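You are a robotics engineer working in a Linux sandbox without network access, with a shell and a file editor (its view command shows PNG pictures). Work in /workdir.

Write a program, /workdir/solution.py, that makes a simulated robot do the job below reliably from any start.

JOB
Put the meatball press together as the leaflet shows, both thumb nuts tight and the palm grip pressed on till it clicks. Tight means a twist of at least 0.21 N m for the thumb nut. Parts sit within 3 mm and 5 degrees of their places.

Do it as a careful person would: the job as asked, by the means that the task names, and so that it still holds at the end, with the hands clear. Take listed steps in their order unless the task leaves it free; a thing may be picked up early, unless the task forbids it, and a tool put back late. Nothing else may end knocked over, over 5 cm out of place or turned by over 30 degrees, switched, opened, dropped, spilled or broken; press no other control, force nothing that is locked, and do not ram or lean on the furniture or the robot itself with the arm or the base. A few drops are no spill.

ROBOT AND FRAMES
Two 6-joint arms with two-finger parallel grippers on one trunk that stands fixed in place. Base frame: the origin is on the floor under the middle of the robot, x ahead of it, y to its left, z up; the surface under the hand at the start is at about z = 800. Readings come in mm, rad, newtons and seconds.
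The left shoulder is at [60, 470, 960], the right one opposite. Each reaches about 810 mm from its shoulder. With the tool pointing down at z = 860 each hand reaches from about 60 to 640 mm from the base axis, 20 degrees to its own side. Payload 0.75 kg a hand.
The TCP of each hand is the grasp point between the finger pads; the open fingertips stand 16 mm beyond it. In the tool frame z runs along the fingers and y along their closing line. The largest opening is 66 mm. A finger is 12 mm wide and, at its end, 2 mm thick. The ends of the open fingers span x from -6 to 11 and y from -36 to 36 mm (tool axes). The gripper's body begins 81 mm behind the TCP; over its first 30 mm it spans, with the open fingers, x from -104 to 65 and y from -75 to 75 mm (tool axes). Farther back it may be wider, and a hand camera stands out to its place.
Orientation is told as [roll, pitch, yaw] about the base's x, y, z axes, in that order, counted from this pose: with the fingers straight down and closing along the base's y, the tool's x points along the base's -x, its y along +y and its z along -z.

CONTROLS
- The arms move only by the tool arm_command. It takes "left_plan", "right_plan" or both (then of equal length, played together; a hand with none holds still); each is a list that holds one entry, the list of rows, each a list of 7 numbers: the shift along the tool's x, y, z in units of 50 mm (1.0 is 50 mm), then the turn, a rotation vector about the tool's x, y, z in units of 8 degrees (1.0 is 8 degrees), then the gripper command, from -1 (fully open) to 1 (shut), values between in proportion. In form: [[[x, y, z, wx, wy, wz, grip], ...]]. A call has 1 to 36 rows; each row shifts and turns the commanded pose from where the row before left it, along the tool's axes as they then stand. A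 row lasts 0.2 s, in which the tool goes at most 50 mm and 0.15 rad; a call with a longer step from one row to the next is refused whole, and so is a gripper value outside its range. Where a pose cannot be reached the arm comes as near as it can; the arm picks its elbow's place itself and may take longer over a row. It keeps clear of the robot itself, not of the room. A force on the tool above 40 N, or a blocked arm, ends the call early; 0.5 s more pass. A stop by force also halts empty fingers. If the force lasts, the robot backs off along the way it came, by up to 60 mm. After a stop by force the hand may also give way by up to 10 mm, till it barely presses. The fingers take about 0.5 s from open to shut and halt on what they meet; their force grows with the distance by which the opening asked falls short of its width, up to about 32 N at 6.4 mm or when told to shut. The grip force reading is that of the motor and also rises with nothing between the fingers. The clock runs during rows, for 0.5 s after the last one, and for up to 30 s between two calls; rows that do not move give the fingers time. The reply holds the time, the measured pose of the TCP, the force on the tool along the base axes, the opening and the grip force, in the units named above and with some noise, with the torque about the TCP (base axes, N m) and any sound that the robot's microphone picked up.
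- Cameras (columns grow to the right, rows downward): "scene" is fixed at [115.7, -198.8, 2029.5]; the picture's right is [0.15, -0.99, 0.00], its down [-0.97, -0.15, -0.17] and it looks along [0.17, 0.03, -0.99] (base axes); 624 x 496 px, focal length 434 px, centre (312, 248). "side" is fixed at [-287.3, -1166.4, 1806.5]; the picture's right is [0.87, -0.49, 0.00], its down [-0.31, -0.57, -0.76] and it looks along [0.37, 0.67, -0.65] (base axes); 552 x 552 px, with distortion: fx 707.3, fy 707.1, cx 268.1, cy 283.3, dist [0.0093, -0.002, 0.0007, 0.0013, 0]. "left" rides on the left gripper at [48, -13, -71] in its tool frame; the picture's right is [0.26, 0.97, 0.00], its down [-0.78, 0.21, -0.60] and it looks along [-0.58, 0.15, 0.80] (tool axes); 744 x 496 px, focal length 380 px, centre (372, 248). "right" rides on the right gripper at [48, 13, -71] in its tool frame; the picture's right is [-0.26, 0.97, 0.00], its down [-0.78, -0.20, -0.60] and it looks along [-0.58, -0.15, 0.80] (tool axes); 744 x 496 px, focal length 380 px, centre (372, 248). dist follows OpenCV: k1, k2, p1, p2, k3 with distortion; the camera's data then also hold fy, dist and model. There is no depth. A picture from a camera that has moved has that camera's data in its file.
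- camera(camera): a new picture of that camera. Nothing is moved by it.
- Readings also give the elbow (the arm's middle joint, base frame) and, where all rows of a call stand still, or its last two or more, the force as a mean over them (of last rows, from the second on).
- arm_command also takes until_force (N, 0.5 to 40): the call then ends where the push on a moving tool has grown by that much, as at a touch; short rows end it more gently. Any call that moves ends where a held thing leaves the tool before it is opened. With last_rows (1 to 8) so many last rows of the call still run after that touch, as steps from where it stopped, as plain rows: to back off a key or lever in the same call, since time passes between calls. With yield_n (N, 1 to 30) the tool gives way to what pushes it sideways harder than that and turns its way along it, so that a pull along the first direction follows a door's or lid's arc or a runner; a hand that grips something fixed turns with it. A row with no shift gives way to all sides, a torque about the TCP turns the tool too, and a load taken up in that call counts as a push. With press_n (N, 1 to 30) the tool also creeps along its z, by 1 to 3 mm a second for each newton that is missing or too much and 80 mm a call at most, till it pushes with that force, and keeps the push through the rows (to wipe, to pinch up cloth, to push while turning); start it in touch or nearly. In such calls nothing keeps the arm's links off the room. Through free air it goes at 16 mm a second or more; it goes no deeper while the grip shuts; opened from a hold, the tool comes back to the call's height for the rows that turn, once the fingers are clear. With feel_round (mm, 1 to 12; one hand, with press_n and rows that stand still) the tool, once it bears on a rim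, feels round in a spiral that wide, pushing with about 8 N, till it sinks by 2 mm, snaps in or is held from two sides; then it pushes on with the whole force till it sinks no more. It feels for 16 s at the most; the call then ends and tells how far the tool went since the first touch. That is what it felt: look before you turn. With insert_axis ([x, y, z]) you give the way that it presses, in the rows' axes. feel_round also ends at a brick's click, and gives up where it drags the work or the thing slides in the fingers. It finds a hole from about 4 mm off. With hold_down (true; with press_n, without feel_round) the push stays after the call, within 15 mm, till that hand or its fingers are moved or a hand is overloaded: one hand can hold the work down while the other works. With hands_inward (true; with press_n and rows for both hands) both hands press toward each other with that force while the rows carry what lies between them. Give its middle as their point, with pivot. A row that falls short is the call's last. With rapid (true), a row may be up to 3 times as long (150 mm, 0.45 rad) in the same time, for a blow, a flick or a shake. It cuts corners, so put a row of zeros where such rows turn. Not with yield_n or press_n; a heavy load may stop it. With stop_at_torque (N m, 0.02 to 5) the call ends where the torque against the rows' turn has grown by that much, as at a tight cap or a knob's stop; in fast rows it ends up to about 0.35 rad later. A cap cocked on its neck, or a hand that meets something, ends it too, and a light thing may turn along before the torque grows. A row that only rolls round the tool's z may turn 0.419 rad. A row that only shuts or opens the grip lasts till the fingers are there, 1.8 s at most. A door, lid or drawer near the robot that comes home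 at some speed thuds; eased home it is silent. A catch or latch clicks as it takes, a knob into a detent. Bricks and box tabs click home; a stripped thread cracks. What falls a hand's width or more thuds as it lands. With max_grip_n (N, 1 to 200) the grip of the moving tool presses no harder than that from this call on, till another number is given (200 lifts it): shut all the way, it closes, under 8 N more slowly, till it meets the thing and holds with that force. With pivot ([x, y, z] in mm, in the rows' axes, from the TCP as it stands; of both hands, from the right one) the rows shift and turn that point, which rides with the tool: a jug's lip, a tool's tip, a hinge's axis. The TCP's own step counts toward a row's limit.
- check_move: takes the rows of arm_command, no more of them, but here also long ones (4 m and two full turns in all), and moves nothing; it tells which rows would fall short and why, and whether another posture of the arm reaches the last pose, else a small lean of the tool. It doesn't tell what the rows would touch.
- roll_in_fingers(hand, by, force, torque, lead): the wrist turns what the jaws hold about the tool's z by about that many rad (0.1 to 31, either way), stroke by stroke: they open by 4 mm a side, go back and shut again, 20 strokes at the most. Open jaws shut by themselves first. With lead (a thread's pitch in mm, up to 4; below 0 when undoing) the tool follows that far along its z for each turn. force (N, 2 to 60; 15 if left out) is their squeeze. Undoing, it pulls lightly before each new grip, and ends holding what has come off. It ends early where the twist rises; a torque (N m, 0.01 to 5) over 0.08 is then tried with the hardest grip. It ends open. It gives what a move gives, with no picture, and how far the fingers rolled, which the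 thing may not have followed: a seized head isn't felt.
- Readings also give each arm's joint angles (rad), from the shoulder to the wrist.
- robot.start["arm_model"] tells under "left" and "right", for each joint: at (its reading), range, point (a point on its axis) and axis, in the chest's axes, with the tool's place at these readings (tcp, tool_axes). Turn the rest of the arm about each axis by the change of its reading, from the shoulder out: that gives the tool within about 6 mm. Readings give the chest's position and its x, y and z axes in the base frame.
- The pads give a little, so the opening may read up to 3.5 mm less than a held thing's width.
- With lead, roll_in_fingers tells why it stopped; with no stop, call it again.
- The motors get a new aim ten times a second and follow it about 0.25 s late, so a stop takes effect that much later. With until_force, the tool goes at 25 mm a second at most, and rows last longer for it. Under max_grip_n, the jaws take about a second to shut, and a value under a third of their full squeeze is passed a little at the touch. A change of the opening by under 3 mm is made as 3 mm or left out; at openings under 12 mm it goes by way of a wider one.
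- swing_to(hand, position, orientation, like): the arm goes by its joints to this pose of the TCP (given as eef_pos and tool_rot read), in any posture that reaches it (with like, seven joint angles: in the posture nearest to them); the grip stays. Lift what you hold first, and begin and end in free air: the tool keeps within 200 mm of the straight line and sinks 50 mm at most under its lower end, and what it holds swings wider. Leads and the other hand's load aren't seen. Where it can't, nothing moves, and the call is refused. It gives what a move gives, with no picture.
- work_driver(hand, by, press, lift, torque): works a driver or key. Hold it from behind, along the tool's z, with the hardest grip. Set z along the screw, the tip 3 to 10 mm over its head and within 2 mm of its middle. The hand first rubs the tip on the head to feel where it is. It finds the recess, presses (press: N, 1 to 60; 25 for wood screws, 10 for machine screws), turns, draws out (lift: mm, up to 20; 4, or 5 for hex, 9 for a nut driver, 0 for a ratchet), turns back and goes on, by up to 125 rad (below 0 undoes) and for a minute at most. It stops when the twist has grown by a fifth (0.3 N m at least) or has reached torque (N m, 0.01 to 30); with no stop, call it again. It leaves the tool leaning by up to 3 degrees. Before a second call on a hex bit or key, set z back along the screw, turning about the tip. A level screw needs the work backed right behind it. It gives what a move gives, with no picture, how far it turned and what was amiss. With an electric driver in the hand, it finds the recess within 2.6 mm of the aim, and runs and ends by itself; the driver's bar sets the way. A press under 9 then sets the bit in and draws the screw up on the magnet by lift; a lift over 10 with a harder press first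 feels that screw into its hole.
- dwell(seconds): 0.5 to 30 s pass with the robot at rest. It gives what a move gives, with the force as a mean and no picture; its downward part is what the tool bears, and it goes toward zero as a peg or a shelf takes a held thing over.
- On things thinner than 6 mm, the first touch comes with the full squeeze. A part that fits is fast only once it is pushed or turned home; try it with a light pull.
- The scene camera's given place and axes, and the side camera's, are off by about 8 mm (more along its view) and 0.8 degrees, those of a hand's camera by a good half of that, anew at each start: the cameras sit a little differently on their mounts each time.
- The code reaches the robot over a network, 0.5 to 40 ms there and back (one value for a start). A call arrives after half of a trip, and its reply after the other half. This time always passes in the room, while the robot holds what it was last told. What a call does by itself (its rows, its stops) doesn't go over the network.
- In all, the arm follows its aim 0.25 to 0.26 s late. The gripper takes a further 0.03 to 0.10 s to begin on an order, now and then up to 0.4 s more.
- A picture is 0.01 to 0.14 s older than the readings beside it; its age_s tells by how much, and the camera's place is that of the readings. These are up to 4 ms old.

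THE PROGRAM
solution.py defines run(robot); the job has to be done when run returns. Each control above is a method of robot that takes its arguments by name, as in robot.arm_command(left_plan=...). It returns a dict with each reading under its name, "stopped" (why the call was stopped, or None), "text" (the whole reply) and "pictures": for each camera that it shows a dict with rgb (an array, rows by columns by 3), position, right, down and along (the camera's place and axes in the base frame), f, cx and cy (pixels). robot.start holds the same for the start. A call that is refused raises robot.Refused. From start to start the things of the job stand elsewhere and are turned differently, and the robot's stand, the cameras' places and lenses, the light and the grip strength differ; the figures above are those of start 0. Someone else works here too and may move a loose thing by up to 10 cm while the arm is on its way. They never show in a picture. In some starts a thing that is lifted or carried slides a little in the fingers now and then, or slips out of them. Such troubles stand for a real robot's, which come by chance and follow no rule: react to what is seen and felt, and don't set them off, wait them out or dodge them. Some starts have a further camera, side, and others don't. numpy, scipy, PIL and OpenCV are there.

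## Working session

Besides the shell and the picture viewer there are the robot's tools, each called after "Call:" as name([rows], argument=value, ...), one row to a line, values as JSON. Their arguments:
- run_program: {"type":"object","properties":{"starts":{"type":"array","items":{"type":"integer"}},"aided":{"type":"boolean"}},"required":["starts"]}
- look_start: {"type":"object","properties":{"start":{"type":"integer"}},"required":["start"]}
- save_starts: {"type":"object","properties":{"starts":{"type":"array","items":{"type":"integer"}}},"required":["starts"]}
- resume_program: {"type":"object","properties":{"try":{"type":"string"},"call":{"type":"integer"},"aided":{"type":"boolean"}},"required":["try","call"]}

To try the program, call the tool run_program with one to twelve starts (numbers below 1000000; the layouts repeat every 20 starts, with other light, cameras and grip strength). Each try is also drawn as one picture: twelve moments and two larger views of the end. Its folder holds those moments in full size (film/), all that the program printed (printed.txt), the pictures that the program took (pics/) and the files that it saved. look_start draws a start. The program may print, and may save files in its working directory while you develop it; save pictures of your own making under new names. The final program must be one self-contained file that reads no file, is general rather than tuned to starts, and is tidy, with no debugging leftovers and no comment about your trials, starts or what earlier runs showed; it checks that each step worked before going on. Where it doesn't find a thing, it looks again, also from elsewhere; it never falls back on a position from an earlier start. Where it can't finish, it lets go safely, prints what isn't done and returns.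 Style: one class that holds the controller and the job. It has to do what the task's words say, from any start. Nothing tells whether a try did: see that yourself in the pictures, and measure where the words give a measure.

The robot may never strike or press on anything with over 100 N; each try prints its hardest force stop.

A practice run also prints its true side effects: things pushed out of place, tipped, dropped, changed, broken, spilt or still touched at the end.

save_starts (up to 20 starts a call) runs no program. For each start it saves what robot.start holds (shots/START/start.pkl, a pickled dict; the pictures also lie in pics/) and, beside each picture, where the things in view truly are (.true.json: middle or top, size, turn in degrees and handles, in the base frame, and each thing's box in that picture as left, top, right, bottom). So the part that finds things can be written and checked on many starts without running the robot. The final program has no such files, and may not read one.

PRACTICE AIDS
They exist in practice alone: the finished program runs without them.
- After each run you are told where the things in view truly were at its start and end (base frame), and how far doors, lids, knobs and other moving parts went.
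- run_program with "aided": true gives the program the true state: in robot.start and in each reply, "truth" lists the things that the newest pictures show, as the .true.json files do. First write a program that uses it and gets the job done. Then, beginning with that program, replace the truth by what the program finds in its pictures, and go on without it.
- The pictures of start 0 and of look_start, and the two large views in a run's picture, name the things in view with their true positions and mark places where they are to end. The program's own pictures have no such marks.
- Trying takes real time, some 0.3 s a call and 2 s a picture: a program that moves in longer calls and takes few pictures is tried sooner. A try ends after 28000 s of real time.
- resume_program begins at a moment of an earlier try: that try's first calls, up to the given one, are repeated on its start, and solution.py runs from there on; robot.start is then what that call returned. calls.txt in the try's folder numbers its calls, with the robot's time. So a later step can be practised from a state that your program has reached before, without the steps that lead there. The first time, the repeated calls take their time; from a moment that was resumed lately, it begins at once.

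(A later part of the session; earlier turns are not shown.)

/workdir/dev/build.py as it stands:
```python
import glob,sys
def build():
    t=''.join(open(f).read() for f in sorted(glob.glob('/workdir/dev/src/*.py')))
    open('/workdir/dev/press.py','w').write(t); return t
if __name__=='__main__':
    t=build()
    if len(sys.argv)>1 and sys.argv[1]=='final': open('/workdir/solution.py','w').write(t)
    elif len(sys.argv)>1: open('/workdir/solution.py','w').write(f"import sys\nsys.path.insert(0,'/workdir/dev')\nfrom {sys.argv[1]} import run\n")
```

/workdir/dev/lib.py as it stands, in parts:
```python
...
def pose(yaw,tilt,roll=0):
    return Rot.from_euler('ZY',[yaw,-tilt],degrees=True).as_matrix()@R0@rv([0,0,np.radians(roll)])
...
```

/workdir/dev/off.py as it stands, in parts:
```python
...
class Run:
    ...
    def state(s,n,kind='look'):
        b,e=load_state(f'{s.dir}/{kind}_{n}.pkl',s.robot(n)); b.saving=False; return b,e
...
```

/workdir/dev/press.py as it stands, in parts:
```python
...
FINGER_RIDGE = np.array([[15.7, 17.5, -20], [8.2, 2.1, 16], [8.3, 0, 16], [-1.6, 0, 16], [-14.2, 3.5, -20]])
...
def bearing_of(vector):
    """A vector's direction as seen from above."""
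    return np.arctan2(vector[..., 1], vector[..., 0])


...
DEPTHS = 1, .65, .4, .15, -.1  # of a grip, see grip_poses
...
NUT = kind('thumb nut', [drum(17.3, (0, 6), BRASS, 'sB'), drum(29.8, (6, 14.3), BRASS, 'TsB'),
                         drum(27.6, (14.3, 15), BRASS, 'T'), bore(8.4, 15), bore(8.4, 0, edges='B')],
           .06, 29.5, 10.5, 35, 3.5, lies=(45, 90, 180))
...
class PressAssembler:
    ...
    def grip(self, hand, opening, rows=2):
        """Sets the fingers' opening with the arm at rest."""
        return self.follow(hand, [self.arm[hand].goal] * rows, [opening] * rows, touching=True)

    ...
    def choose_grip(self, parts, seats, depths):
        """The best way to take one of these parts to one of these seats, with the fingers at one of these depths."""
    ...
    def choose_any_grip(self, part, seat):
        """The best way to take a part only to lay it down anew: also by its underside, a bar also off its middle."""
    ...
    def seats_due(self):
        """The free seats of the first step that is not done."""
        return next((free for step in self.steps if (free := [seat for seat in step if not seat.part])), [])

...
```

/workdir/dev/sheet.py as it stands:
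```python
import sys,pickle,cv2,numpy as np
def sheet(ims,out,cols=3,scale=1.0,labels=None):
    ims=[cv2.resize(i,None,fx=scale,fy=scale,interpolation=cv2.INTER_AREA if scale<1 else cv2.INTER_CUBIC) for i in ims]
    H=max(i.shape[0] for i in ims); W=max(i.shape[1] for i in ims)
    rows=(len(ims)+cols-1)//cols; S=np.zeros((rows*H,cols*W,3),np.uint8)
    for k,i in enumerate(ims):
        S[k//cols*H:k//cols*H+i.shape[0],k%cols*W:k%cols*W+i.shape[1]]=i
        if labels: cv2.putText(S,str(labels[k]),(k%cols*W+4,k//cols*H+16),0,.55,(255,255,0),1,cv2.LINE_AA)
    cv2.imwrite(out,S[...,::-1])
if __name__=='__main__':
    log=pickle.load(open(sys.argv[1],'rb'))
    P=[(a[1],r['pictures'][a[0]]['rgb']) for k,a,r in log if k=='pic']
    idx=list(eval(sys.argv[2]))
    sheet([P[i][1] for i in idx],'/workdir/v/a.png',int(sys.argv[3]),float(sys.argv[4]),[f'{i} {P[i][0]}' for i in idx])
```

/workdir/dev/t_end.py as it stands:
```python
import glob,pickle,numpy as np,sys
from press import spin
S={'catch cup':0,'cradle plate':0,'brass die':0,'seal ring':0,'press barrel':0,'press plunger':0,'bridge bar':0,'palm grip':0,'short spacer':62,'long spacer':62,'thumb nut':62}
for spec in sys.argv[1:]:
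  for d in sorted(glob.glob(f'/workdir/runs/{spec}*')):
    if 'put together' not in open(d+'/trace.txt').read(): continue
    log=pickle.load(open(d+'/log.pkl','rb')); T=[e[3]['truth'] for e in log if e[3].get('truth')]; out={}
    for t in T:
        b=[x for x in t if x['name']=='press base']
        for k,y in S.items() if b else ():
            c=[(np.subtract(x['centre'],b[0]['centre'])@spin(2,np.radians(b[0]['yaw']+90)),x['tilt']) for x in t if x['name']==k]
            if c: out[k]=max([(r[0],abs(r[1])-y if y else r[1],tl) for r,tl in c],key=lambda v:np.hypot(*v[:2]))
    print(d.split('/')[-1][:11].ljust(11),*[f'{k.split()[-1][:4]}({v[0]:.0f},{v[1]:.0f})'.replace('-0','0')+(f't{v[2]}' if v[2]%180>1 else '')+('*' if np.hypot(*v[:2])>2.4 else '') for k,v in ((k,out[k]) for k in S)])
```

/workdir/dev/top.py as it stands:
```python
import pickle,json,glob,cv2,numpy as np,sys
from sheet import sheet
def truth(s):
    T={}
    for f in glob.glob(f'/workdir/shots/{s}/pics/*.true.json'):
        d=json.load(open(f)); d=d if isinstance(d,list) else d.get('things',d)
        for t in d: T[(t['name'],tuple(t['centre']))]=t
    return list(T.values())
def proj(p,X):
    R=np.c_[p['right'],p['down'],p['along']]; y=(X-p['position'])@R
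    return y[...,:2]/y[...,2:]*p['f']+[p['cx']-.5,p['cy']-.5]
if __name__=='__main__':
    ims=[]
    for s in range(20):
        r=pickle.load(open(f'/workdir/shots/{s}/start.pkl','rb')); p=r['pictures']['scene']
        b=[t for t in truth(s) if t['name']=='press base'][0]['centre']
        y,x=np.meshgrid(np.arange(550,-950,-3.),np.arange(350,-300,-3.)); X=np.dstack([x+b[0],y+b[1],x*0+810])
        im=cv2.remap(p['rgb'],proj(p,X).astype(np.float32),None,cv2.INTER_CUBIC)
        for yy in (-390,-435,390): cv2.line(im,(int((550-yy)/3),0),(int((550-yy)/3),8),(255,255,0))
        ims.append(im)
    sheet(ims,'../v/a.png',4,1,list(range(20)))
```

View /workdir/v/a.png

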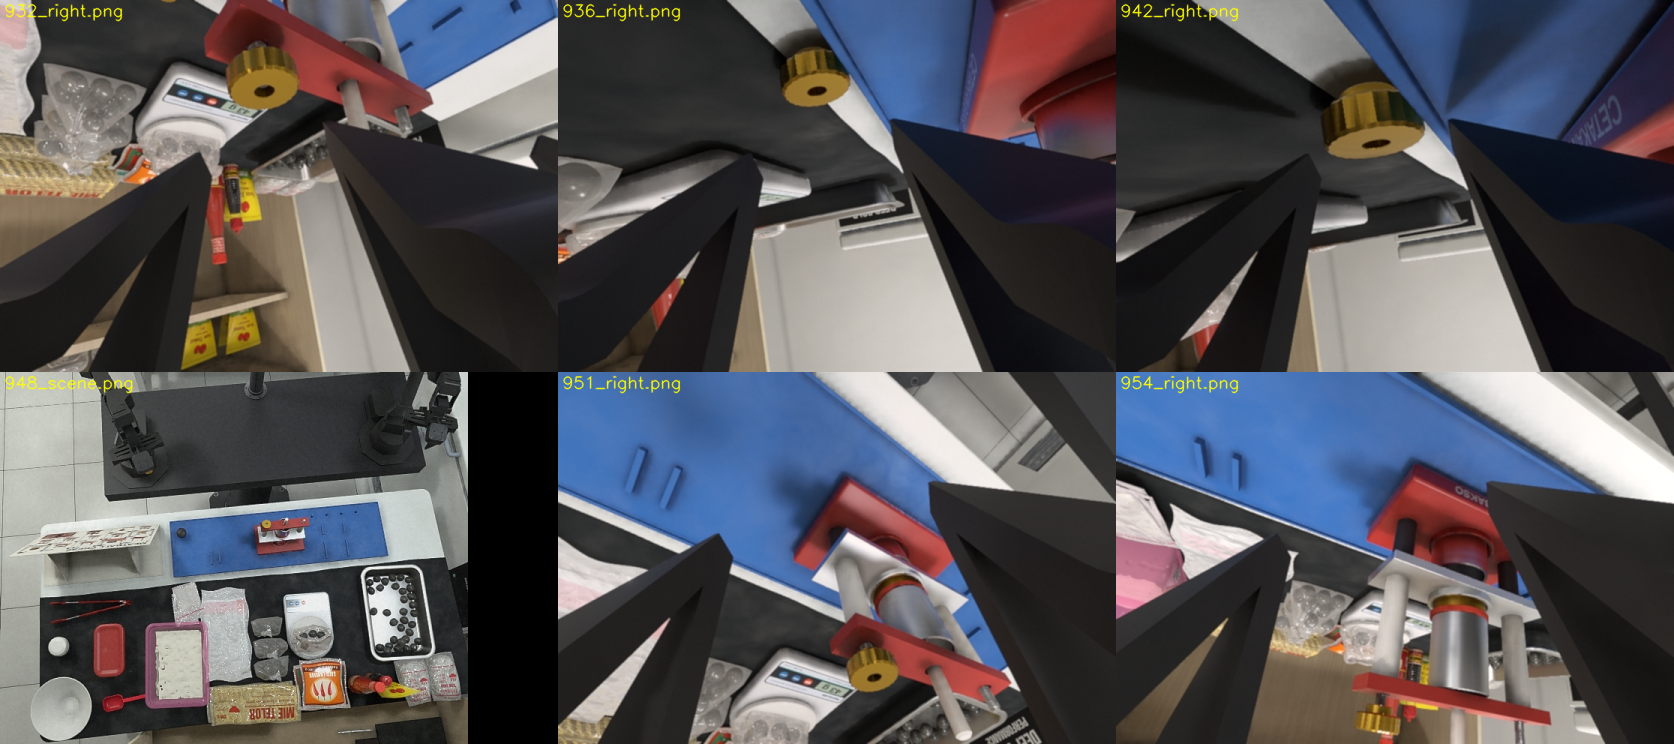

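```bash
cd /workdir/dev; cp ../solution.py final_035.py; python3 build.py dev; cat ../solution.py; sed -n 1,200p dev.py; export OPENBLAS_NUM_THREADS=1; python3 t_end.py 030 031 032 | cut -c1-200
```

```text
import sys
sys.path.insert(0,'/workdir/dev')
from dev import run
import pickle,time,sys,traceback,os
from press import *
import press
np.set_printoptions(precision=1,suppress=True,linewidth=200)
KINDS={'catch cup':CUP,'short spacer':SHORT_SPACER,'cradle plate':CRADLE,'brass die':DIE,'seal ring':RING,'press barrel':BARREL,'press plunger':PLUNGER,'long spacer':LONG_SPACER,'bridge bar':BRIDGE,'thumb nut':NUT,'palm grip':PALM_GRIP}
def _kinds(): return {k:v for k,v in vars(press).items() if isinstance(v,Record) and hasattr(v,'shape') and hasattr(v,'mass')}
class _P(pickle.Pickler):
    def persistent_id(s,o):
        if isinstance(o,Record) and hasattr(o,'mass'):
            for k,v in _kinds().items():
                if v is o: return k
class _U(pickle.Unpickler):
    def persistent_load(s,k): return _kinds()[k]
def f1(v): return '('+','.join(f'{x:.1f}' for x in v).replace('-0.0','0').replace('.0','')+')'
class Tap:
    def __init__(s,robot,n=0): s.r=robot; s.start=robot.start; s.Refused=robot.Refused; s.n=n; s.log=[]; s.truth=robot.start.get('truth',[]); s.last=None
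    def __getattr__(s,k):
        def f(**a):
            s.n+=1; r=getattr(s.r,k)(**a)
            if k=='camera': s.last=r
            s.log.append((s.n,k,a,{**r,'pictures':{c:{x:y for x,y in p.items() if x!='rgb'} for c,p in r.get('pictures',{}).items()}}))
            if r.get('truth'): s.truth=r['truth']
            if r.get('stopped'): print(f'  #{s.n} STOPPED',r['stopped'])
            if 'heard' in r.get('text',''): print(f'  #{s.n} HEARD',r['text'].partition('heard:')[2][:60].split('\n')[0])
            return r
        return f
class Dev(PressAssembler):
    saving=True
    def save(s,name,**extra):
        if s.saving:
            with open(name,'wb') as f: _P(f).dump(({k:v for k,v in s.__dict__.items() if k not in ('robot','mishaps','survey')},extra))
    def error(s,item):
        T=s.robot.truth; b=[t for t in T if t['name']=='press base']
        if b: s.tb=b[0]
        c=[t for t in T if KINDS.get(t['name']) is item.kind]
        if not c or not hasattr(s,'tb'): return ''
        P,R=s.pose_of(item); mine=(P+R[:,2]*item.kind.height/2-s.base.pose[0])@s.base.pose[1]
        rel=[(np.array(t['centre'])-[*s.tb['centre'][:2],809])@spin(2,np.radians(s.tb['yaw']+90)) for t in c]
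        i=np.argmin([np.linalg.norm(r-mine) for r in rel])
        return f'at{f1(mine)} e{f1(mine-rel[i])} t{np.degrees(np.arccos(min(R[2,2],1))):.0f}/{c[i]["tilt"]}'
    def look(s,hand,*wanted):
        n=s.robot.n+2; s.save(f'look_{n}.pkl',hand=hand,wanted=wanted or getattr(s,'inspecting',())); t0=time.time()
        v=super().look(hand,*wanted)
        q=lambda f:f'{f.quality*100:.0f}/{f.support:.0f}/s{f.surprise:.0f}'+('' if f.good else '!') if f.count else '-'
        bad=[f'{p.kind.name}:{q(p.fit)}' for p in s.parts if hasattr(p,'fit') and p.fit.count>25 and not p.fit.good and not any(p is w for w in wanted) and getattr(p.fit,'told',0)==0]
        for p in s.parts:
            if hasattr(p,'fit'): p.fit.told=1
        print(f'  #{n} {hand[0]} B{q(s.base.fit)}',*[f'{q(w.fit)} {s.error(w)}' for w in wanted],*bad,flush=True)
        return v
    def retrace(s,part,views):
        before=part.pose; super().retrace(part,views)
        if part.pose is not before: print(f'  SLID #{s.robot.n} {part.kind.name} by {np.linalg.norm(part.pose[0]-before[0]):.0f} turn {np.degrees(np.linalg.norm(turn_vector(part.pose[1]@before[1].T))):.0f}')
    def inspect(s,plan,hands):
        s.inspecting=(plan.part,)
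        try: super().inspect(plan,hands)
        finally: s.inspecting=()
        f=plan.part.fit; print(f'      held {f.quality*100:.0f}/{f.support:.0f}/s{f.surprise:.0f}'+('' if f.good else '!'),s.error(plan.part),flush=True)
    def arrivals(s):
        s.save(f'arrivals_{s.robot.n+1}.pkl'); r=super().arrivals(); T=s.robot.truth; b=[t for t in T if t['name']=='draining board']
        loose=[(t['name'],(np.array(t['centre'])-b[0]['centre'])[:2]) for t in T if b and any(k is KINDS.get(t['name']) for k in s.unknown_parts())] if b else []
        print(f'  ARRIVED #{s.robot.n}',*map(f1,r),'true',*[f1(v) for _,v in loose],flush=True); return r
    def centre(s,plan):
        loc=lambda:f1((s.pose_of(plan.part)[0]-s.base.pose[0])@s.base.pose[1]); a=loc(); n=s.robot.n; super().centre(plan); s.state(plan.hand,f'centre {a}->{loc()} in {s.robot.n-n}')
    def view_from(s,hand):
        v=super().view_from(hand); v.n=s.robot.n; return v
    def state(s,h,tag):
        r=s.reply; print(f'  #{s.robot.n} {tag} F{f1(r[h+"_force"])} w{r[h+"_grip_width"]}',flush=True)
    def wiggle(s,plan,start,end,radius):
        super().wiggle(plan,start,end,radius); s.state(plan.hand,f'wiggle {radius} to {end:.0f}: {s.height(plan.part):.1f}')
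    def release(s,plan):
        s.state(plan.hand,f'release at {s.height(plan.part):.1f}'); super().release(plan)
    def take(s,plan):
        z=plan.grip[1][:,2]; style=np.degrees([bearing_of(z),np.arccos(-z[2]),np.pi*(plan.grip[1][2,0]>1e-6)])
        print(f'== {plan.part.kind.name} {plan.hand} {f1(style)} y{plan.seat.y:.0f} cost {plan.cost:.1f} #{s.robot.n} t{s.reply["time"]:.0f} real {time.time()-T0:.0f}',flush=True); super().take(plan)
    def fit_part(s):
        s.save(f'state_{s.robot.n}.pkl'); super().fit_part()
    def tighten(s,nut):
        s.save(f'state_{s.robot.n}.pkl'); print(f'== tighten y{nut.seat.y} #{s.robot.n} real {time.time()-T0:.0f}'); super().tighten(nut); print('   ',nut.strokes.hand,np.degrees(nut.strokes.tilt),np.degrees(nut.strokes.headings))
    def swing(s,nut,a,b):
        t=super().swing(nut,a,b)
        if b<a: s.tw.append(t)
        return t
    def stroke(s,nut):
        s.tw=[]; r=super().stroke(nut); c=[t for t in s.robot.truth if t['name']=='thumb nut' and abs(t['centre'][1]-nut.pose[0][1])<30]
        print(f'    #{s.robot.n}',' '.join(f'{t*100:.0f}' for t in s.tw),*[(t['foot_top_z'][0]-809,t['yaw']) for t in c],f'{nut.strokes.height:.1f}',flush=True); return r
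    def candidates(s,*a):
        f=super().candidates(*a); FITS.extend(f); return f
    def find(s,views,*a):
        s.save(f'find_{s.robot.n}.pkl',views=[Record(n=v.n,hand=v.hand,angles=v.angles,opening=v.opening,balls=v.balls) for v in views],a=a)
        n=len(s.parts); FITS.clear(); super().find(views,*a); t=s.robot.truth
        if n==0: s.robot.truth=s.robot.start.get('truth',[])
        for p in s.parts[n:]: print('  FOUND' if n else '  found',p.kind.name,max(f'{f.merit:.2f}' for f in FITS if f.pose is p.pose),s.error(p))
        s.robot.truth=t; print('  missing',[k.name for k in s.unknown_parts()],f'real {time.time()-T0:.0f}',flush=True)
FITS=[]
T0=time.time()
def load_state(path,robot,cls=Dev):
    d,extra=_U(open(path,'rb')).load(); b=cls.__new__(cls); b.__dict__.update(d); b.robot=robot; b.mishaps=b.Trouble,getattr(robot,'Refused',b.Trouble); return b,Record(**extra)
def guarded(f,n=0):
    def run(robot):
        t=Tap(robot,n); out=sys.stdout; sys.stdout=open('trace.txt','w',buffering=1)
        try: f(t)
        except Exception: traceback.print_exc(file=sys.stdout,limit=-3)
        print(f'end #{t.n} real {time.time()-T0:.0f}'); pickle.dump(t.log,open('log.pkl','wb')); sys.stdout=out
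        for l in open('trace.txt'):
            if any(k in l for k in ('Trouble','Error','FOUND','end #','Giving','Not done','together','DROP','ARRIVED')) and 'raise' not in l: print(l.strip()[:120])
    return run
run=guarded(lambda t:Dev(t).work())
def resumed(path,n):
    def f(t):
        b,_=load_state(f'/workdir/runs/{path}/state_{n}.pkl',t); b.reply=t.start; b.survey=lambda:None; b.work()
    return guarded(f,n)
class Clumsy(Dev):
    """drops parts on purpose in mid-carry"""
    share=.3
    def tighten(s,nut): pass
    def bring(s,plan):
        if not hasattr(s,'dice'): s.dice=np.random.default_rng(int(abs(sum(s.robot.start['left_eef_pos'])*10))); s.dropped=[]
        s.armed=plan.part.kind.name not in s.dropped and len(s.tried)==1 and s.dice.random()<s.share
        try: super().bring(plan)
        finally: s.armed=False
    def follow(s,hand,path,openings=None,touching=False,push=0.):
        a=s.arm[hand]
        if getattr(s,'armed',0) and a.held and len(path)>10:
            s.armed=False; k=int(s.dice.integers(1,min(len(path)-2,18))); sort=a.held.kind; s.dropped.append(sort.name)
            super().follow(hand,path[:k+2],[0]*k+[min(sort.width+10,66)]*2,True); z=s.height(a.held); s.grip(hand,min(sort.width+10,66),3); s.grip(hand,0,4)
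            print(f'  DROP #{s.robot.n} {sort.name} row {k}/{len(path)} from {z:.0f} w{s.width(hand)}'); raise s.Trouble('injected')
        return super().follow(hand,path,openings,touching,push)
032_start11 cup(-1,-1) plat(-1,0) die(0,1) ring(0,1) barr(0,1) plun(1,0) bar(0,-1) grip(1,0) spac(0,1) spac(-1,0) nut(0,0)
032_start17 cup(-1,-1) plat(-1,-1) die(-1,0) ring(0,0) barr(0,0) plun(0,0) bar(0,-1) grip(0,0) spac(-1,0) spac(-1,0) nut(-1,0)
032_start18 cup(-2,0) plat(-1,0) die(0,0) ring(0,0) barr(-1,1) plun(0,0) bar(0,-1) grip(0,0) spac(-1,0) spac(-1,1) nut(-1,0)
032_start19 cup(-1,0) plat(0,-1) die(1,0) ring(1,-1) barr(1,0) plun(2,0) bar(0,-1) grip(2,0) spac(-1,0) spac(-1,1) nut(0,0)
032_start2  cup(-1,-1) plat(1,1) die(1,2) ring(1,2) barr(1,2) plun(1,1) bar(0,0) grip(1,1) spac(1,1) spac(0,1) nut(1,0)
032_start7  cup(-1,0) plat(0,0) die(0,1) ring(0,1) barr(1,1) plun(1,2) bar(1,1) grip(1,2) spac(0,0) spac(0,1) nut(0,0)
```

Call:
run_program(starts=[111,104], aided=true)

```text
start 111: the program ran to its end; ended at 2186 s after 1313 calls; force stops 0; side effects: none; picture: runs/036_start111/film.png
truly, at the start (base frame, mm): catch cup middle [448.0, 358.0, 827.0], turned -90.0 degrees; cradle plate middle [460.0, 217.0, 824.0], turned -90.0 degrees; brass die middle [375.0, -220.0, 822.0], turned 56.0 degrees; seal ring middle [448.0, -223.0, 819.0], turned -90.0 degrees; press barrel middle [450.0, -349.0, 838.0], turned -150.0 degrees; press plunger middle [390.0, -153.0, 863.0], turned 0.0 degrees; bridge bar middle [384.0, 217.0, 822.0], turned -90.0 degrees; short spacer middle [280.0, 140.0, 826.0], turned -97.0 degrees; long spacer middle [374.0, 330.0, 848.0], turned -23.0 degrees; short spacer middle [315.0, 193.0, 835.0], turned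 -176.0 degrees; long spacer middle [309.0, 331.0, 848.0], turned -113.0 degrees; thumb nut middle [518.0, -40.0, 807.0], turned -153.0 degrees; thumb nut middle [315.0, -267.0, 816.0], turned 3.0 degrees; palm grip middle [348.0, -336.0, 825.0], turned -90.0 degrees; press base middle [398.0, 12.0, 902.0], turned -90.0 degrees; draining board middle [398.0, 12.0, 812.0], turned -90.0 degrees
truly, at the end (base frame, mm): catch cup middle [400.0, 12.0, 847.0], turned 21.0 degrees; cradle plate middle [399.0, 13.0, 888.0], turned -90.0 degrees; brass die middle [398.0, 13.0, 902.0], turned -78.0 degrees; seal ring middle [399.0, 14.0, 906.0], turned -116.0 degrees; press barrel middle [399.0, 13.0, 938.0], turned -62.0 degrees; press plunger middle [399.0, 13.0, 970.0], turned -78.0 degrees; bridge bar middle [399.0, 12.0, 973.0], turned -90.0 degrees; short spacer middle [399.0, -49.0, 855.0], turned 146.0 degrees; long spacer middle [398.0, 75.0, 928.0], turned -22.0 degrees; short spacer middle [399.0, 75.0, 855.0], turned -160.0 degrees; long spacer middle [399.0, -49.0, 928.0], turned 4.0 degrees; thumb nut middle [399.0, 74.0, 985.0], turned -173.0 degrees; thumb nut middle [399.0, -50.0, 985.0], turned 162.0 degrees; palm grip middle [399.0, 13.0, 1026.0], turned 46.0 degrees; meatball press leaflet middle [391.0, -624.0, 933.0], turned -90.0 degrees
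Trouble: the right arm was stopped: stopped in row 6 (right hand): the held thing left the tool; the commanded pose is n
ARRIVED #436 (64,-304,20) (12,-104,20) true
FOUND barrel 0.56 at(72.4,-308.5,28.5) e(0.4,-1.5,-0.5) t1/0
The press is put together.
end #1313 real 4198

start 104: the program ran to its end; ended at 2169 s after 1292 calls; force stops 0; side effects: none; picture: runs/036_start104/film.png
truly, at the start (base frame, mm): catch cup middle [422.0, 406.0, 827.0], turned 36.0 degrees; cradle plate middle [410.0, 267.0, 824.0], turned -90.0 degrees; brass die middle [398.0, -88.0, 822.0], turned -90.0 degrees; seal ring middle [398.0, -173.0, 819.0], turned -90.0 degrees; press barrel middle [335.0, -270.0, 838.0], turned -30.0 degrees; press plunger middle [301.0, -60.0, 863.0], turned 75.0 degrees; bridge bar middle [334.0, 267.0, 822.0], turned -90.0 degrees; short spacer middle [467.0, 103.0, 826.0], turned 156.0 degrees; long spacer middle [289.0, 326.0, 848.0], turned -77.0 degrees; short spacer middle [337.0, 410.0, 835.0], turned 124.0 degrees; long spacer middle [281.0, 405.0, 848.0], turned -115.0 degrees; thumb nut middle [298.0, -158.0, 816.0], turned -90.0 degrees; thumb nut middle [266.0, -203.0, 816.0], turned -173.0 degrees; palm grip middle [259.0, -272.0, 825.0], turned 20.0 degrees; press base middle [348.0, 62.0, 902.0], turned -90.0 degrees; draining board middle [348.0, 62.0, 812.0], turned -90.0 degrees
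truly, at the end (base frame, mm): catch cup middle [349.0, 62.0, 847.0], turned -84.0 degrees; cradle plate middle [348.0, 62.0, 888.0], turned -90.0 degrees; brass die middle [347.0, 62.0, 902.0], turned 145.0 degrees; seal ring middle [347.0, 62.0, 906.0], turned -116.0 degrees; press barrel middle [348.0, 63.0, 938.0], turned 94.0 degrees; press plunger middle [348.0, 63.0, 970.0], turned 12.0 degrees; bridge bar middle [348.0, 62.0, 973.0], turned -91.0 degrees; short spacer middle [349.0, 0.0, 855.0], turned -118.0 degrees; long spacer middle [350.0, 124.0, 928.0], turned -75.0 degrees; short spacer middle [350.0, 124.0, 855.0], turned 110.0 degrees; long spacer middle [349.0, 0.0, 928.0], turned -7.0 degrees; thumb nut middle [349.0, 124.0, 985.0], turned -152.0 degrees; thumb nut middle [348.0, 0.0, 985.0], turned 65.0 degrees; palm grip middle [348.0, 63.0, 1026.0], turned 154.0 degrees; meatball press leaflet middle [353.0, -568.0, 933.0], turned -90.0 degrees; black meatball middle [535.0, 393.0, 814.0], turned 53.0 degrees
truly, parts that move: power key slides from 0 (shut) to 1 (open) mm: -0 at the start, -0 to -0 on the way, -0 at the end; tare key slides from 0 (shut) to 1 (open) mm: -0 at the start, -0 to -0 on the way, -0 at the end
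Trouble: the left arm has no free way
The press is put together.
end #1292 real 4102
```

```bash
cd /workdir/dev; cp final_035.py ../solution.py; export OPENBLAS_NUM_THREADS=1; python3 t_end.py 036 | cut -c1-200; for s in 111 104; do echo; echo $s; grep -E "^==|centre|Trouble|release" ../runs/036_start$s/trace.txt | cut -c1-130; done
```

```text
036_start10 cup(0,0) plat(-1,0) die(-2,0) ring(-2,0) barr(-1,1) plun(-1,1) bar(-1,0) grip(-1,1) spac(1,0) spac(1,0) nut(-1,0)
036_start11 cup(1,0) plat(0,1) die(-1,1) ring(0,2) barr(0,1) plun(0,1) bar(0,0) grip(0,1) spac(0,-1) spac(-1,1) nut(0,0)

111
== catch cup left (-110,40,0) y0 cost 3.4 #47 t69 real 177
  #88 centre (0.4,-0.8,20.2)->(0.5,0.4,21.7) in 2 F(2.4,-7.1,-5.8) w52.2
  #88 release at 21.7 F(2.4,-7.1,-5.8) w52.2
== short spacer left (-140,55,0) y62 cost 4.2 #95 t186 real 354
  #147 release at 20.2 F(-1.9,3.5,6.2) w18.2
== short spacer right (100,55,0) y-62 cost 4.4 #154 t279 real 497
  #203 release at 20.5 F(-3.1,-3.7,9) w17.6
== cradle plate left (180,40,0) y0 cost 4.3 #210 t361 real 637
  #265 release at 74.1 F(-0.3,0.4,2) w55.4
== brass die right (140,40,0) y0 cost 3.1 #272 t469 real 817
  #319 centre (1.1,-0.5,81.1)->(-0.2,-0.7,80.8) in 4 F(-5.1,-12.1,-2.3) w38.4
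  #319 release at 80.8 F(-5.1,-12.1,-2.3) w38.4
== seal ring right (80,20,0) y0 cost 4.3 #326 t562 real 979
  #409 release at 105.7 F(-3.5,-4.4,-0.5) w3.2
== barrel right (-80,45,0) y0 cost 3.1 #416 t679 real 1176
Trouble: the right arm was stopped: stopped in row 6 (right hand): the held thing left the tool; the commanded pose is now the mea
== barrel right (-10,35,0) y0 cost 3.2 #445 t734 real 1248
  #493 centre (0.4,0.1,100.6)->(0.4,0.1,100.6) in 1 F(0.8,0.7,4.2) w46.4
  #493 release at 100.6 F(0.8,0.7,4.2) w46.4
== plunger right (120,50,0) y0 cost 2.9 #500 t826 real 1429
  #535 release at 107.5 F(1.2,0.2,5.4) w8.6
== long spacer left (-120,55,0) y62 cost 4.1 #542 t900 real 1559
  #588 release at 80.9 F(-2.3,1.7,4.6) w18.6
== long spacer left (-120,60,0) y-62 cost 4.8 #595 t984 real 1718
  #657 release at 80.0 F(-1,-2.4,5.5) w17.6
== bridge bar left (90,35,0) y0 cost 3.9 #664 t1083 real 1879
  #731 release at 160.0 F(2.2,-2.4,7.4) w29.4
== thumb nut right (160,35,0) y-62 cost 4.8 #738 t1192 real 2091
  #776 release at 176.6 F(0.6,0.5,10.1) w28.8
== thumb nut right (80,45,0) y62 cost 22.7 #783 t1270 real 2230
  #827 release at 176.9 F(-3,-4.3,5.8) w28.8
== tighten y62.0 #834 real 2360
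== tighten y-62.0 #1043 real 3163
== tighten y62.0 #1243 real 4010
== palm grip right (-80,40,0) y0 cost 2.9 #1257 t2096 real 4037
  #1304 release at 202.4 F(7.5,10.3,4) w34.2

104
== catch cup left (-90,40,0) y0 cost 3.6 #47 t70 real 189
Trouble: the left arm has no free way
== catch cup left (120,50,0) y0 cost 4.5 #68 t139 real 276
  #114 centre (1,-0.5,20.1)->(0.3,0.2,21) in 4 F(1.7,-8,-6) w52.4
  #114 release at 21.0 F(1.7,-8,-6) w52.4
== short spacer left (-120,55,0) y62 cost 4.4 #121 t227 real 420
  #173 release at 20.4 F(-2.6,3.3,10.7) w17.6
== short spacer left (-80,50,0) y-62 cost 4.8 #180 t323 real 560
  #233 release at 20.6 F(-0.3,0.7,6.6) w17.8
== cradle plate left (180,45,0) y0 cost 4.6 #240 t406 real 693
  #286 release at 72.3 F(-0.9,0.3,7.1) w55.5
== brass die right (130,40,0) y0 cost 3.2 #293 t498 real 873
  #340 centre (-0.3,0.1,80.6)->(-0.4,0,80.5) in 1 F(2,7.6,-3) w38.7
  #340 release at 80.5 F(2,7.6,-3) w38.7
== seal ring right (80,20,0) y0 cost 4.0 #347 t600 real 1042
  #400 release at 106.2 F(3.3,5.2,3.5) w4.2
== barrel right (-50,35,0) y0 cost 3.3 #407 t688 real 1197
  #459 centre (-1.2,1.5,100.9)->(0,-0.7,101.2) in 5 F(-7,-12.3,-3.7) w46.0
  #459 release at 101.2 F(-7,-12.3,-3.7) w46.0
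== plunger right (150,50,0) y0 cost 3.0 #466 t784 real 1364
  #504 release at 108.3 F(-0.9,-2.7,7.3) w8.5
== long spacer left (-110,55,0) y-62 cost 4.2 #511 t854 real 1483
  #560 release at 82.3 F(-1.6,0.7,4.3) w18.6
== long spacer left (-130,55,0) y62 cost 4.2 #567 t954 real 1654
  #622 release at 80.4 F(2.8,-0.9,8.3) w18.4
== bridge bar left (90,25,0) y0 cost 3.5 #629 t1053 real 1815
  #697 release at 159.2 F(1.5,-1.6,4.7) w29.5
== thumb nut left (-70,35,0) y62 cost 5.2 #704 t1157 real 2029
  #737 release at 177.0 F(-1.9,2.8,12.9) w28.9
== thumb nut right (150,35,0) y-62 cost 5.5 #744 t1234 real 2162
  #779 release at 176.2 F(1.8,3.2,5.1) w27.8
== tighten y62.0 #786 real 2287
== tighten y-62.0 #1007 real 3113
== tighten y62.0 #1218 real 3924
== palm grip right (-70,35,0) y0 cost 3.1 #1231 t2078 real 3951
  #1283 release at 201.5 F(-5.4,-9.7,-1.5) w34.4
```

```bash
cd /workdir/dev; export OPENBLAS_NUM_THREADS=1; awk '/#783 t1270/,/tighten y62/' ../runs/036_start111/trace.txt | cut -c1-150; echo; awk '/#47 t70/,/#68 t139/' ../runs/036_start104/trace.txt | cut -c1-150; python3 - <<'EOF'
from off import *
R=Run('036_start111')
b,_=R.state(783,'state')
seats=b.seats_due(); parts=[p for p in b.parts if p.kind is NUT and not p.seat]
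print('nut in board',(parts[0].pose[0]-b.board.pose[0])@b.board.pose[1])
for d in DEPTHS:
    p=b.choose_grip(parts,seats,[d])
    if np.isfinite(p.cost):
        z=p.grip[1][:,2]; print(d,round(p.cost,1),round(p.strain,1),p.hand,np.degrees([bearing_of(z),np.arccos(-z[2])]),p.grip[0], 'tips',(p.grip[0]+FINGER_RIDGE[2:4]@p.grip[1].T)[:,2])
    else: print(d,'inf')
p=b.choose_any_grip(parts[0],seats[0]); z=p.grip[1][:,2]; print('any',p.cost,p.hand,np.degrees([bearing_of(z),np.arccos(-z[2])]),p.grip[0])
EOF
```

```text
== thumb nut right (80,45,0) y62 cost 22.7 #783 t1270 real 2230
  #787 r B53/21/s1 44/51/s2 at(119.8,-53.6,-1.5) e(-0.2,-1.6,0.5) t0/0
  #791 r B28/6/s0! 42/47/s1 at(119.9,-53.5,-1.4) e(-0.1,-1.5,0.6) t0/0
  #801 r B63/26/s0
      held 49/47/s24 at(119.8,-54.5,39.2) e(-0.2,-0.5,-0.8) t5/6
  #805 l B20/4/s4!
  #807 r B35/6/s1!
      held 39/38/s1 at(-3.4,65.1,225.2) e(0.6,0.1,0.2) t1/1
  #810 l B31/6/s2 cradle plate:25/7/s3!
  #812 r B39/8/s0
      held 40/39/s5 at(-0.4,61.9,201.8) e(-0.4,-0.1,-0.2) t0/0
  #822 wiggle 0 to 179: 180.5 F(1.6,0.6,2.7) w28.8
  #824 l B28/2/s0! cradle plate:25/7/s2!
  #826 r B-
      held 45/44/s2 at(-0.4,61.9,187.5) e(-0.4,-0.1,0.5) t0/0
  #827 release at 176.9 F(-3,-4.3,5.8) w28.8
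  #832 l B- 43/46/s1 at(0.3,61.9,183.7) e(0.3,-0.1,-0.3) t0/0 cradle plate:26/8/s2!
  #834 r B- 46/53/s4 at(-0.1,62.1,184.1) e(-0.1,0.1,0.1) t1/0
== tighten y62.0 #834 real 2360

== catch cup left (-90,40,0) y0 cost 3.6 #47 t70 real 189
  #50 l B36/87/s3 53/72/s1 at(74.2,344.9,17.7) e(0.2,0.9,-0.3) t0/0
  #54 l B38/90/s5 54/68/s8 at(74.4,344.2,17.8) e(0.4,0.2,-0.2) t0/0
  #60 l B42/88/s6
      held 53/54/s0 at(74.6,343.6,60.8) e(0.6,-0.4,-0.2) t0/0
Trouble: the left arm has no free way
  #63 l B42/99/s2
      held 53/54/s1 at(60.6,341.2,53.7) e(-0.4,0.2,-0.3) t1/1
== catch cup left (120,50,0) y0 cost 4.5 #68 t139 real 276
nut in board [119.9 -51.1  -0.1]
1 inf
0.65 inf
0.4 inf
0.15 39.9 35.5 right [80. 55.] [-1.1 -6.1 25. ] tips [ 9.1 17.2]
-0.1 22.7 20.4 right [80. 45.] [-0.7 -4.  28.4] tips [11.3 18.3]
any 20.5559629339333 right [80. 40.] [-0.5 -2.8 28.7]
```

```bash
cd /workdir/runs; for d in 02[89]_* 03[0126]_*; do [ -f $d/trace.txt ] && awk -v d=$d '/^== / && /cost/ {for(i=1;i<=NF;i++) if($i=="cost" && $(i+1)>7) print d, $0} /^Trouble/ {print d, "   ", substr($0,1,90)}' $d/trace.txt | sed 's/ real.*//' ; done; cat ../dev/t_plan.py
```

```text
030_start0 == cradle plate left (-10,40,180) y0 cost 9.3 #127 t255
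030_start16 == seal ring right (-70,35,0) y0 cost 7.5 #233 t373
030_start16     Trouble: the right arm was stopped: stopped in row 2 (right hand): the force on the tool p
030_start16 == seal ring right (70,30,180) y0 cost 7.6 #286 t455
030_start16 == thumb nut right (-60,55,0) y62 cost 9.8 #581 t865
030_start19 == short spacer left (60,55,0) y-62 cost 7.9 #116 t194
030_start19     Trouble: the short spacer cannot be fitted as it lies in the fingers
030_start19 == short spacer left (60,55,0) y-62 cost 7.9 #132 t224
030_start19     Trouble: the short spacer cannot be fitted as it lies in the fingers
030_start19 == short spacer left (60,55,0) y-62 cost 7.9 #146 t241
030_start19 == cradle plate left (-10,55,0) y0 cost 7.5 #193 t293
030_start3 == short spacer left (70,55,0) y-62 cost 9.8 #112 t198
030_start3 == long spacer left (-100,70,0) y-62 cost 11.3 #435 t648
030_start3 == bridge bar left (-90,55,0) y0 cost 9.1 #487 t720
030_start5     Trouble: the left arm was stopped: stopped in row 7 (left hand): the held thing left the t
031_start10     Trouble: injected
031_start10     Trouble: not found: brass die
031_start10 == brass die left (170,100,180) y0 cost 22.1 #405 t665
031_start10     Trouble: the brass die is not in the fingers
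031_start10 == brass die right (20,60,0) y0 cost 8.1 #447 t764
031_start10     Trouble: the brass die is not where it was
031_start10 == brass die right (180,90,180) y0 cost 26.0 #504 t898
031_start10     Trouble: the brass die is not where it was
031_start10 == brass die left (150,100,180) y0 cost 24.8 #561 t1046
031_start10     Trouble: the brass die is not where it was
031_start10     Trouble: not found: brass die
031_start10     Trouble: not found: brass die
031_start11     Trouble: injected
031_start11     Trouble: the catch cup does not go on
031_start11     Trouble: injected
031_start11     Trouble: injected
031_start11 == plunger right (0,80,0) y0 cost 29.8 #656 t965
031_start11     Trouble: injected
031_start11     Trouble: injected
031_start11     Trouble: there is no way to grip the thumb nut
031_start11 == thumb nut right (-150,120,180) y62 cost 36.3 #979 t1445
031_start11     Trouble: the thumb nut cannot be fitted as it lies in the fingers
031_start11     Trouble: there is no way to grip the thumb nut
031_start11     Trouble: there is no way to grip the thumb nut
031_start11     Trouble: there is no way to grip the thumb nut
031_start11 == thumb nut right (180,120,180) y62 cost 28.4 #1165 t1794
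031_start11     Trouble: the thumb nut is not where it was
031_start11 == thumb nut left (170,130,180) y62 cost 32.0 #1222 t1930
031_start11     Trouble: the thumb nut is not where it was
031_start11 == thumb nut right (-160,110,180) y62 cost 29.4 #1278 t2066
031_start11     Trouble: the thumb nut is not in the fingers
031_start11 == thumb nut left (170,110,180) y62 cost 31.2 #1349 t2213
031_start11     Trouble: the thumb nut is not in the fingers
031_start11 == thumb nut right (-170,130,180) y62 cost 34.0 #1414 t2357
031_start11     Trouble: the thumb nut is not where it was
031_start12     Trouble: injected
031_start12     Trouble: the catch cup is not where it was
031_start12 == catch cup left (80,40,180) y0 cost 8.8 #87 t160
031_start12     Trouble: the short spacer sticks above its seat
031_start12     Trouble: the left arm was stopped: stopped in row 5 (left hand): the held thing left the t
031_start12 == short spacer right (-10,90,0) y-62 cost 29.7 #308 t548
031_start12     Trouble: the short spacer is not where it was
031_start12     Trouble: there is no way to grip the short spacer
031_start12     Trouble: not found: short spacer
031_start12     Trouble: not found: short spacer
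031_start12 == short spacer right (-10,90,0) y-62 cost 39.6 #524 t1059
031_start12     Trouble: the short spacer is not in the fingers
031_start12     Trouble: there is no way to grip the short spacer
031_start12     Trouble: there is no way to grip the short spacer
031_start12 == short spacer left (-30,80,180) y-62 cost 25.9 #661 t1359
031_start12     Trouble: the short spacer is not in the fingers
031_start13     Trouble: injected
031_start13 == catch cup left (10,70,0) y0 cost 10.9 #77 t152
031_start13     Trouble: the catch cup is not where it was
031_start13     Trouble: there is no way to grip the catch cup
031_start13     Trouble: not found: catch cup
031_start13 == catch cup left (-10,60,0) y0 cost 9.6 #239 t476
031_start13     Trouble: the catch cup is not where it was
031_start13     Trouble: there is no way to grip the catch cup
031_start13 == catch cup left (0,55,0) y0 cost 11.3 #348 t705
031_start13     Trouble: the catch cup is not where it was
031_start13     Trouble: not found: catch cup
031_start14     Trouble: injected
031_start14     Trouble: injected
031_start14     Trouble: the barrel is not where it was
031_start14     Trouble: there is no way to grip the barrel
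031_start14     Trouble: not found: barrel
031_start14     Trouble: the barrel is not in the fingers
031_start14     Trouble: not found: barrel
031_start14     Trouble: not found: barrel
031_start14     Trouble: not found: barrel
031_start15     Trouble: the catch cup is not where it was
031_start15     Trouble: injected
031_start15     Trouble: there is no way to grip the barrel
031_start15     Trouble: not found: barrel
031_start15     Trouble: not found: barrel
031_start15     Trouble: not found: barrel
031_start15     Trouble: not found: barrel
031_start15     Trouble: not found: barrel
031_start15     Trouble: not found: barrel
032_start11     Trouble: the right arm was stopped: stopped in row 5 (right hand): the held thing left the
032_start11     Trouble: the left arm was stopped: stopped in row 6 (left hand): the held thing left the t
032_start11 == thumb nut right (80,45,0) y62 cost 23.4 #817 t1229
032_start11     Trouble: the thumb nut is not in the fingers
032_start11 == thumb nut right (80,50,0) y62 cost 33.8 #842 t1280
032_start11     Trouble: the thumb nut is not in the fingers
032_start11 == thumb nut right (30,20,0) y62 cost 14.7 #864 t1335
032_start11     Trouble: the thumb nut has to be laid down anew
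032_start11 == thumb nut right (110,35,0) y62 cost 7.4 #887 t1386
032_start18     Trouble: the barrel is not where it was
032_start19 == short spacer left (50,65,0) y-62 cost 12.0 #160 t261
032_start19 == cradle plate left (-10,55,0) y0 cost 9.8 #233 t365
032_start19 == bridge bar left (-90,60,0) y0 cost 15.1 #627 t931
032_start2 == short spacer left (60,50,0) y-62 cost 7.9 #174 t282
032_start2 == long spacer left (60,70,0) y-62 cost 8.9 #645 t939
032_start2 == bridge bar left (-90,50,0) y0 cost 7.8 #701 t1017
032_start2     Trouble: the left arm was stopped: stopped in row 7 (left hand): the held thing left the t
032_start2 == bridge bar left (90,45,0) y0 cost 7.8 #727 t1064
032_start7 == long spacer left (50,70,0) y-62 cost 7.2 #533 t799
036_start104     Trouble: the left arm has no free way
036_start111     Trouble: the right arm was stopped: stopped in row 6 (right hand): the held thing left the
036_start111 == thumb nut right (80,45,0) y62 cost 22.7 #783 t1270
from dev import *
from top import truth
import io,contextlib
def setup(s,shift):
    r=Record(start=pickle.load(open(f'/workdir/shots/{s}/start.pkl','rb')),Refused=OSError); b=PressAssembler(r); T=truth(s); b.unseen=[]
    c=np.r_[[t for t in T if t['name']=='press base'][0]['centre'][:2],0]+shift
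    b.board=b.new_thing(BOARD,(c+UP*800,np.eye(3)),[1]*6); b.base=b.new_thing(BASE,(c+UP*809,np.eye(3)),[1]*6); g=ground_heights([])
    for t in T:
        if t['name'] in KINDS:
            k=KINDS[t['name']]; m=np.array(t['centre'])+shift; yaw=0 if k.round else np.radians(t['yaw']+90)
            P,A=resting_poses(k,(m-c)[None,:2],spin(2,yaw),g); A=A[0] if t['tilt']>2 else spin(2,yaw)
            b.parts.append(b.new_thing(k,(m-A@k.middle,A),[1]*6))
    return b
if __name__=='__main__':
  for s in eval(sys.argv[1]):
   for shift in eval(sys.argv[2]):
    b=setup(s,np.array([shift,0,0.])); out=[]; t0=time.time()
    while seats:=b.seats_due():
        parts=[p for p in b.parts if p.kind is seats[0].kind and not p.seat]; g=b.choose_grip(parts,seats,DEPTHS[:1]); tag=''
        if g.cost>15: g=b.choose_grip(parts,seats,DEPTHS)
        if g.cost>45: tag=f'(any {b.choose_any_grip(parts[0],seats[0]).cost:.0f})'
        if np.isinf(g.cost): out.append(f'{seats[0].kind.name} FAIL{tag}'); g.part=parts[0]; g.seat=seats[0]
        elif g.cost>11: z=g.grip[1][:,2]; out.append(f'{seats[0].kind.name} {g.hand[0]}{np.degrees(bearing_of(z)):.0f}/{np.degrees(np.arccos(-z[2])):.0f}{"T"*int(g.grip[1][2,0]>1e-6)} tip{(g.grip[0]+g.grip[1]@[3.3,0,16])[2]:.0f} c{g.cost:.0f}{tag}')
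        g.part.pose=raised(b.seat_pose(g.seat),-g.seat.sinks); g.part.seat=g.seat; g.seat.part=g.part
    print(s,shift,' | '.join(out),f'{time.time()-t0:.0f}s',flush=True)
```

```bash
cd /workdir; python3 - <<'EOF'
import sys,glob,cv2,os
sys.path.insert(0,'/workdir/dev')
from sheet import sheet
d='/workdir/runs/035_start111/pics/'
fs=sorted(glob.glob(d+'*.png'),key=lambda f:int(os.path.basename(f).split('_')[0]))
I=[k for k,f in enumerate(fs) if 'scene' in f and int(os.path.basename(f).split('_')[0])>1000]+[len(fs)]
sel=[fs[i-1] for i in I]+[fs[i-2] for i in (I[0],I[3])]
sheet([cv2.imread(f)[...,::-1] for f in sel],'/workdir/v/a.png',3,.65,[os.path.basename(f) for f in sel])
EOF
```

```text
(no output)
```

View /workdir/v/a.png

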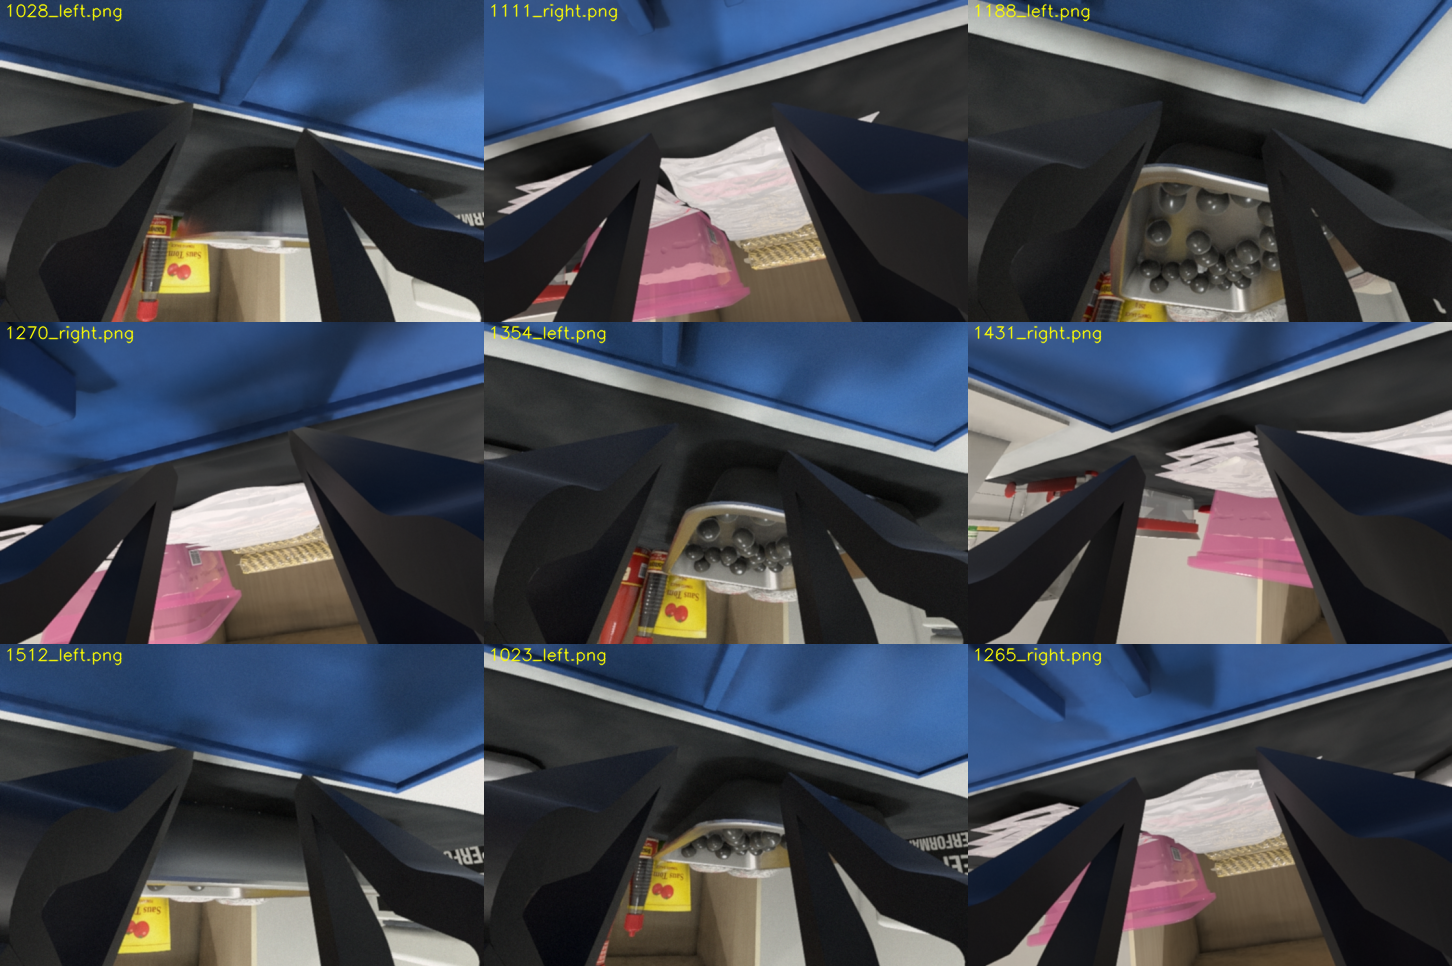

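```bash
cd /workdir/dev; export OPENBLAS_NUM_THREADS=1; python3 build.py; cat t_det2.py | head -40; ls ../runs/03[0-6]_*/find_*.pkl | sed 's#../runs/##; s#/find_# #; s#.pkl##' | awk '{a[$1]=a[$1]" "$2} END{for(k in a) print k,a[k]}' | sort
```

```text
from off import *
import io,contextlib
fallen=int(sys.argv[1])
for run in sys.argv[2:]:
    R=Run(run); n=min(int(f.split('_')[-1][:-4]) for f in glob.glob(R.dir+'/find_*.pkl')); b,e,views=R.find(n); t0=time.time()
    T=[x[3]['truth'] for x in R.log if x[3].get('truth')][0]; tb=[t for t in T if t['name']=='press base'][0]; T=[t for t in T if t['name'] in KINDS]
    with contextlib.redirect_stdout(io.StringIO()): b.find(views,.2,bool(fallen))
    loc=lambda f:(f.pose[0]+f.pose[1]@f.kind.middle-b.base.pose[0])@b.base.pose[1]+[*tb['centre'][:2],809]
    tilt=lambda f:np.degrees(np.arccos(abs(f.pose[1][2,2]) if f.kind.reversible else f.pose[1][2,2])); out=[]
    for k in KINDS.values():
        tr=[t for t in T if KINDS[t['name']] is k]; F=[f for f in FITS if f.kind is k]; s=k.name[:2]+k.name.split()[-1][:2]
        for t in tr:
            p=min([p for p in b.parts if p.kind is k],key=lambda p:np.linalg.norm(loc(p)-t['centre']),default=None); d=np.linalg.norm(loc(p)-t['centre']) if p else 99
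            if d>12: s+=' NONE'; continue
            f=[f for f in F if f.pose is p.pose][0]; s+=f' {f.merit*100:.0f}'+(f'(e{d:.0f})' if d>4 else '')+(f'(t{tilt(p):.0f}/{t["tilt"]})' if abs(tilt(p)-t['tilt'])>8 else '')
            r=[g.evidence/f.evidence for g in F if np.linalg.norm(loc(g)-t['centre'])<12 and abs(tilt(g)-t['tilt'])>40]
            if r and max(r)>.4: s+=f'[{max(r):.1f}]'
        out.append(s+f' x{max([f.merit for f in F if all(np.linalg.norm(loc(f)-t["centre"])>12 for t in tr)],default=0)*100:.0f}')
    print(run[4:],f'{time.time()-t0:.0f}s','|'.join(out),flush=True)
030_start0  33 39
030_start16  33
030_start19  33
030_start3  33
030_start5  178 33
030_start8  33 39 53 68
031_start10  309 330 352 362 383 405 426 447 461 47 482 504 518 539 561 574 595 617 627 648 670
031_start11  1013 1081 1102 1112 1122 1143 1165 1179 1200 1222 1235 1256 1278 1306 1327 1349 1371 1392 1414 47 476 656 743 75 969 979
031_start12  194 215 237 322 343 365 375 396 418 428 449 47 471 481 502 524 555 565 586 608 618 639 661 74 87
031_start13  111 133 143 164 186 196 217 239 252 273 295 305 326 348 361 382 404 47 77 90
031_start14  224 457 47 471 492 514 524 545 567 577 598 620 645 666 688 698 719 741 751 772 794
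031_start15  446 467 47 489 499 520 542 552 573 595 60 605 626 648 658 679 701 711 732 754 764 785 807
032_start11  409 47 677 842 864
032_start17  47
032_start18  396 47
032_start19  47
032_start2  47 727
032_start7  47
033_start20  177 329 339 47 692 701 712 721 732 741 752 761 772 781 792 801 812 821
033_start21  318 452 47 672 695 705 76 856
033_start24  126 194 203 214 223 234 244 255 264 275 284 305 327 338 347 368 390 401 410 431 47
033_start26  151 395 468 47 75 866
033_start29  182 371 446 460 47 739 925
033_start33  136 215 231 375 384 393 414 436 451 460 469 47 490 512 523 532 541 562 584 595 604 613 634 656 667 676 685 706 728 739 748 757 778 800 811 820 829 850 872
036_start104  47
036_start111  445 47
```

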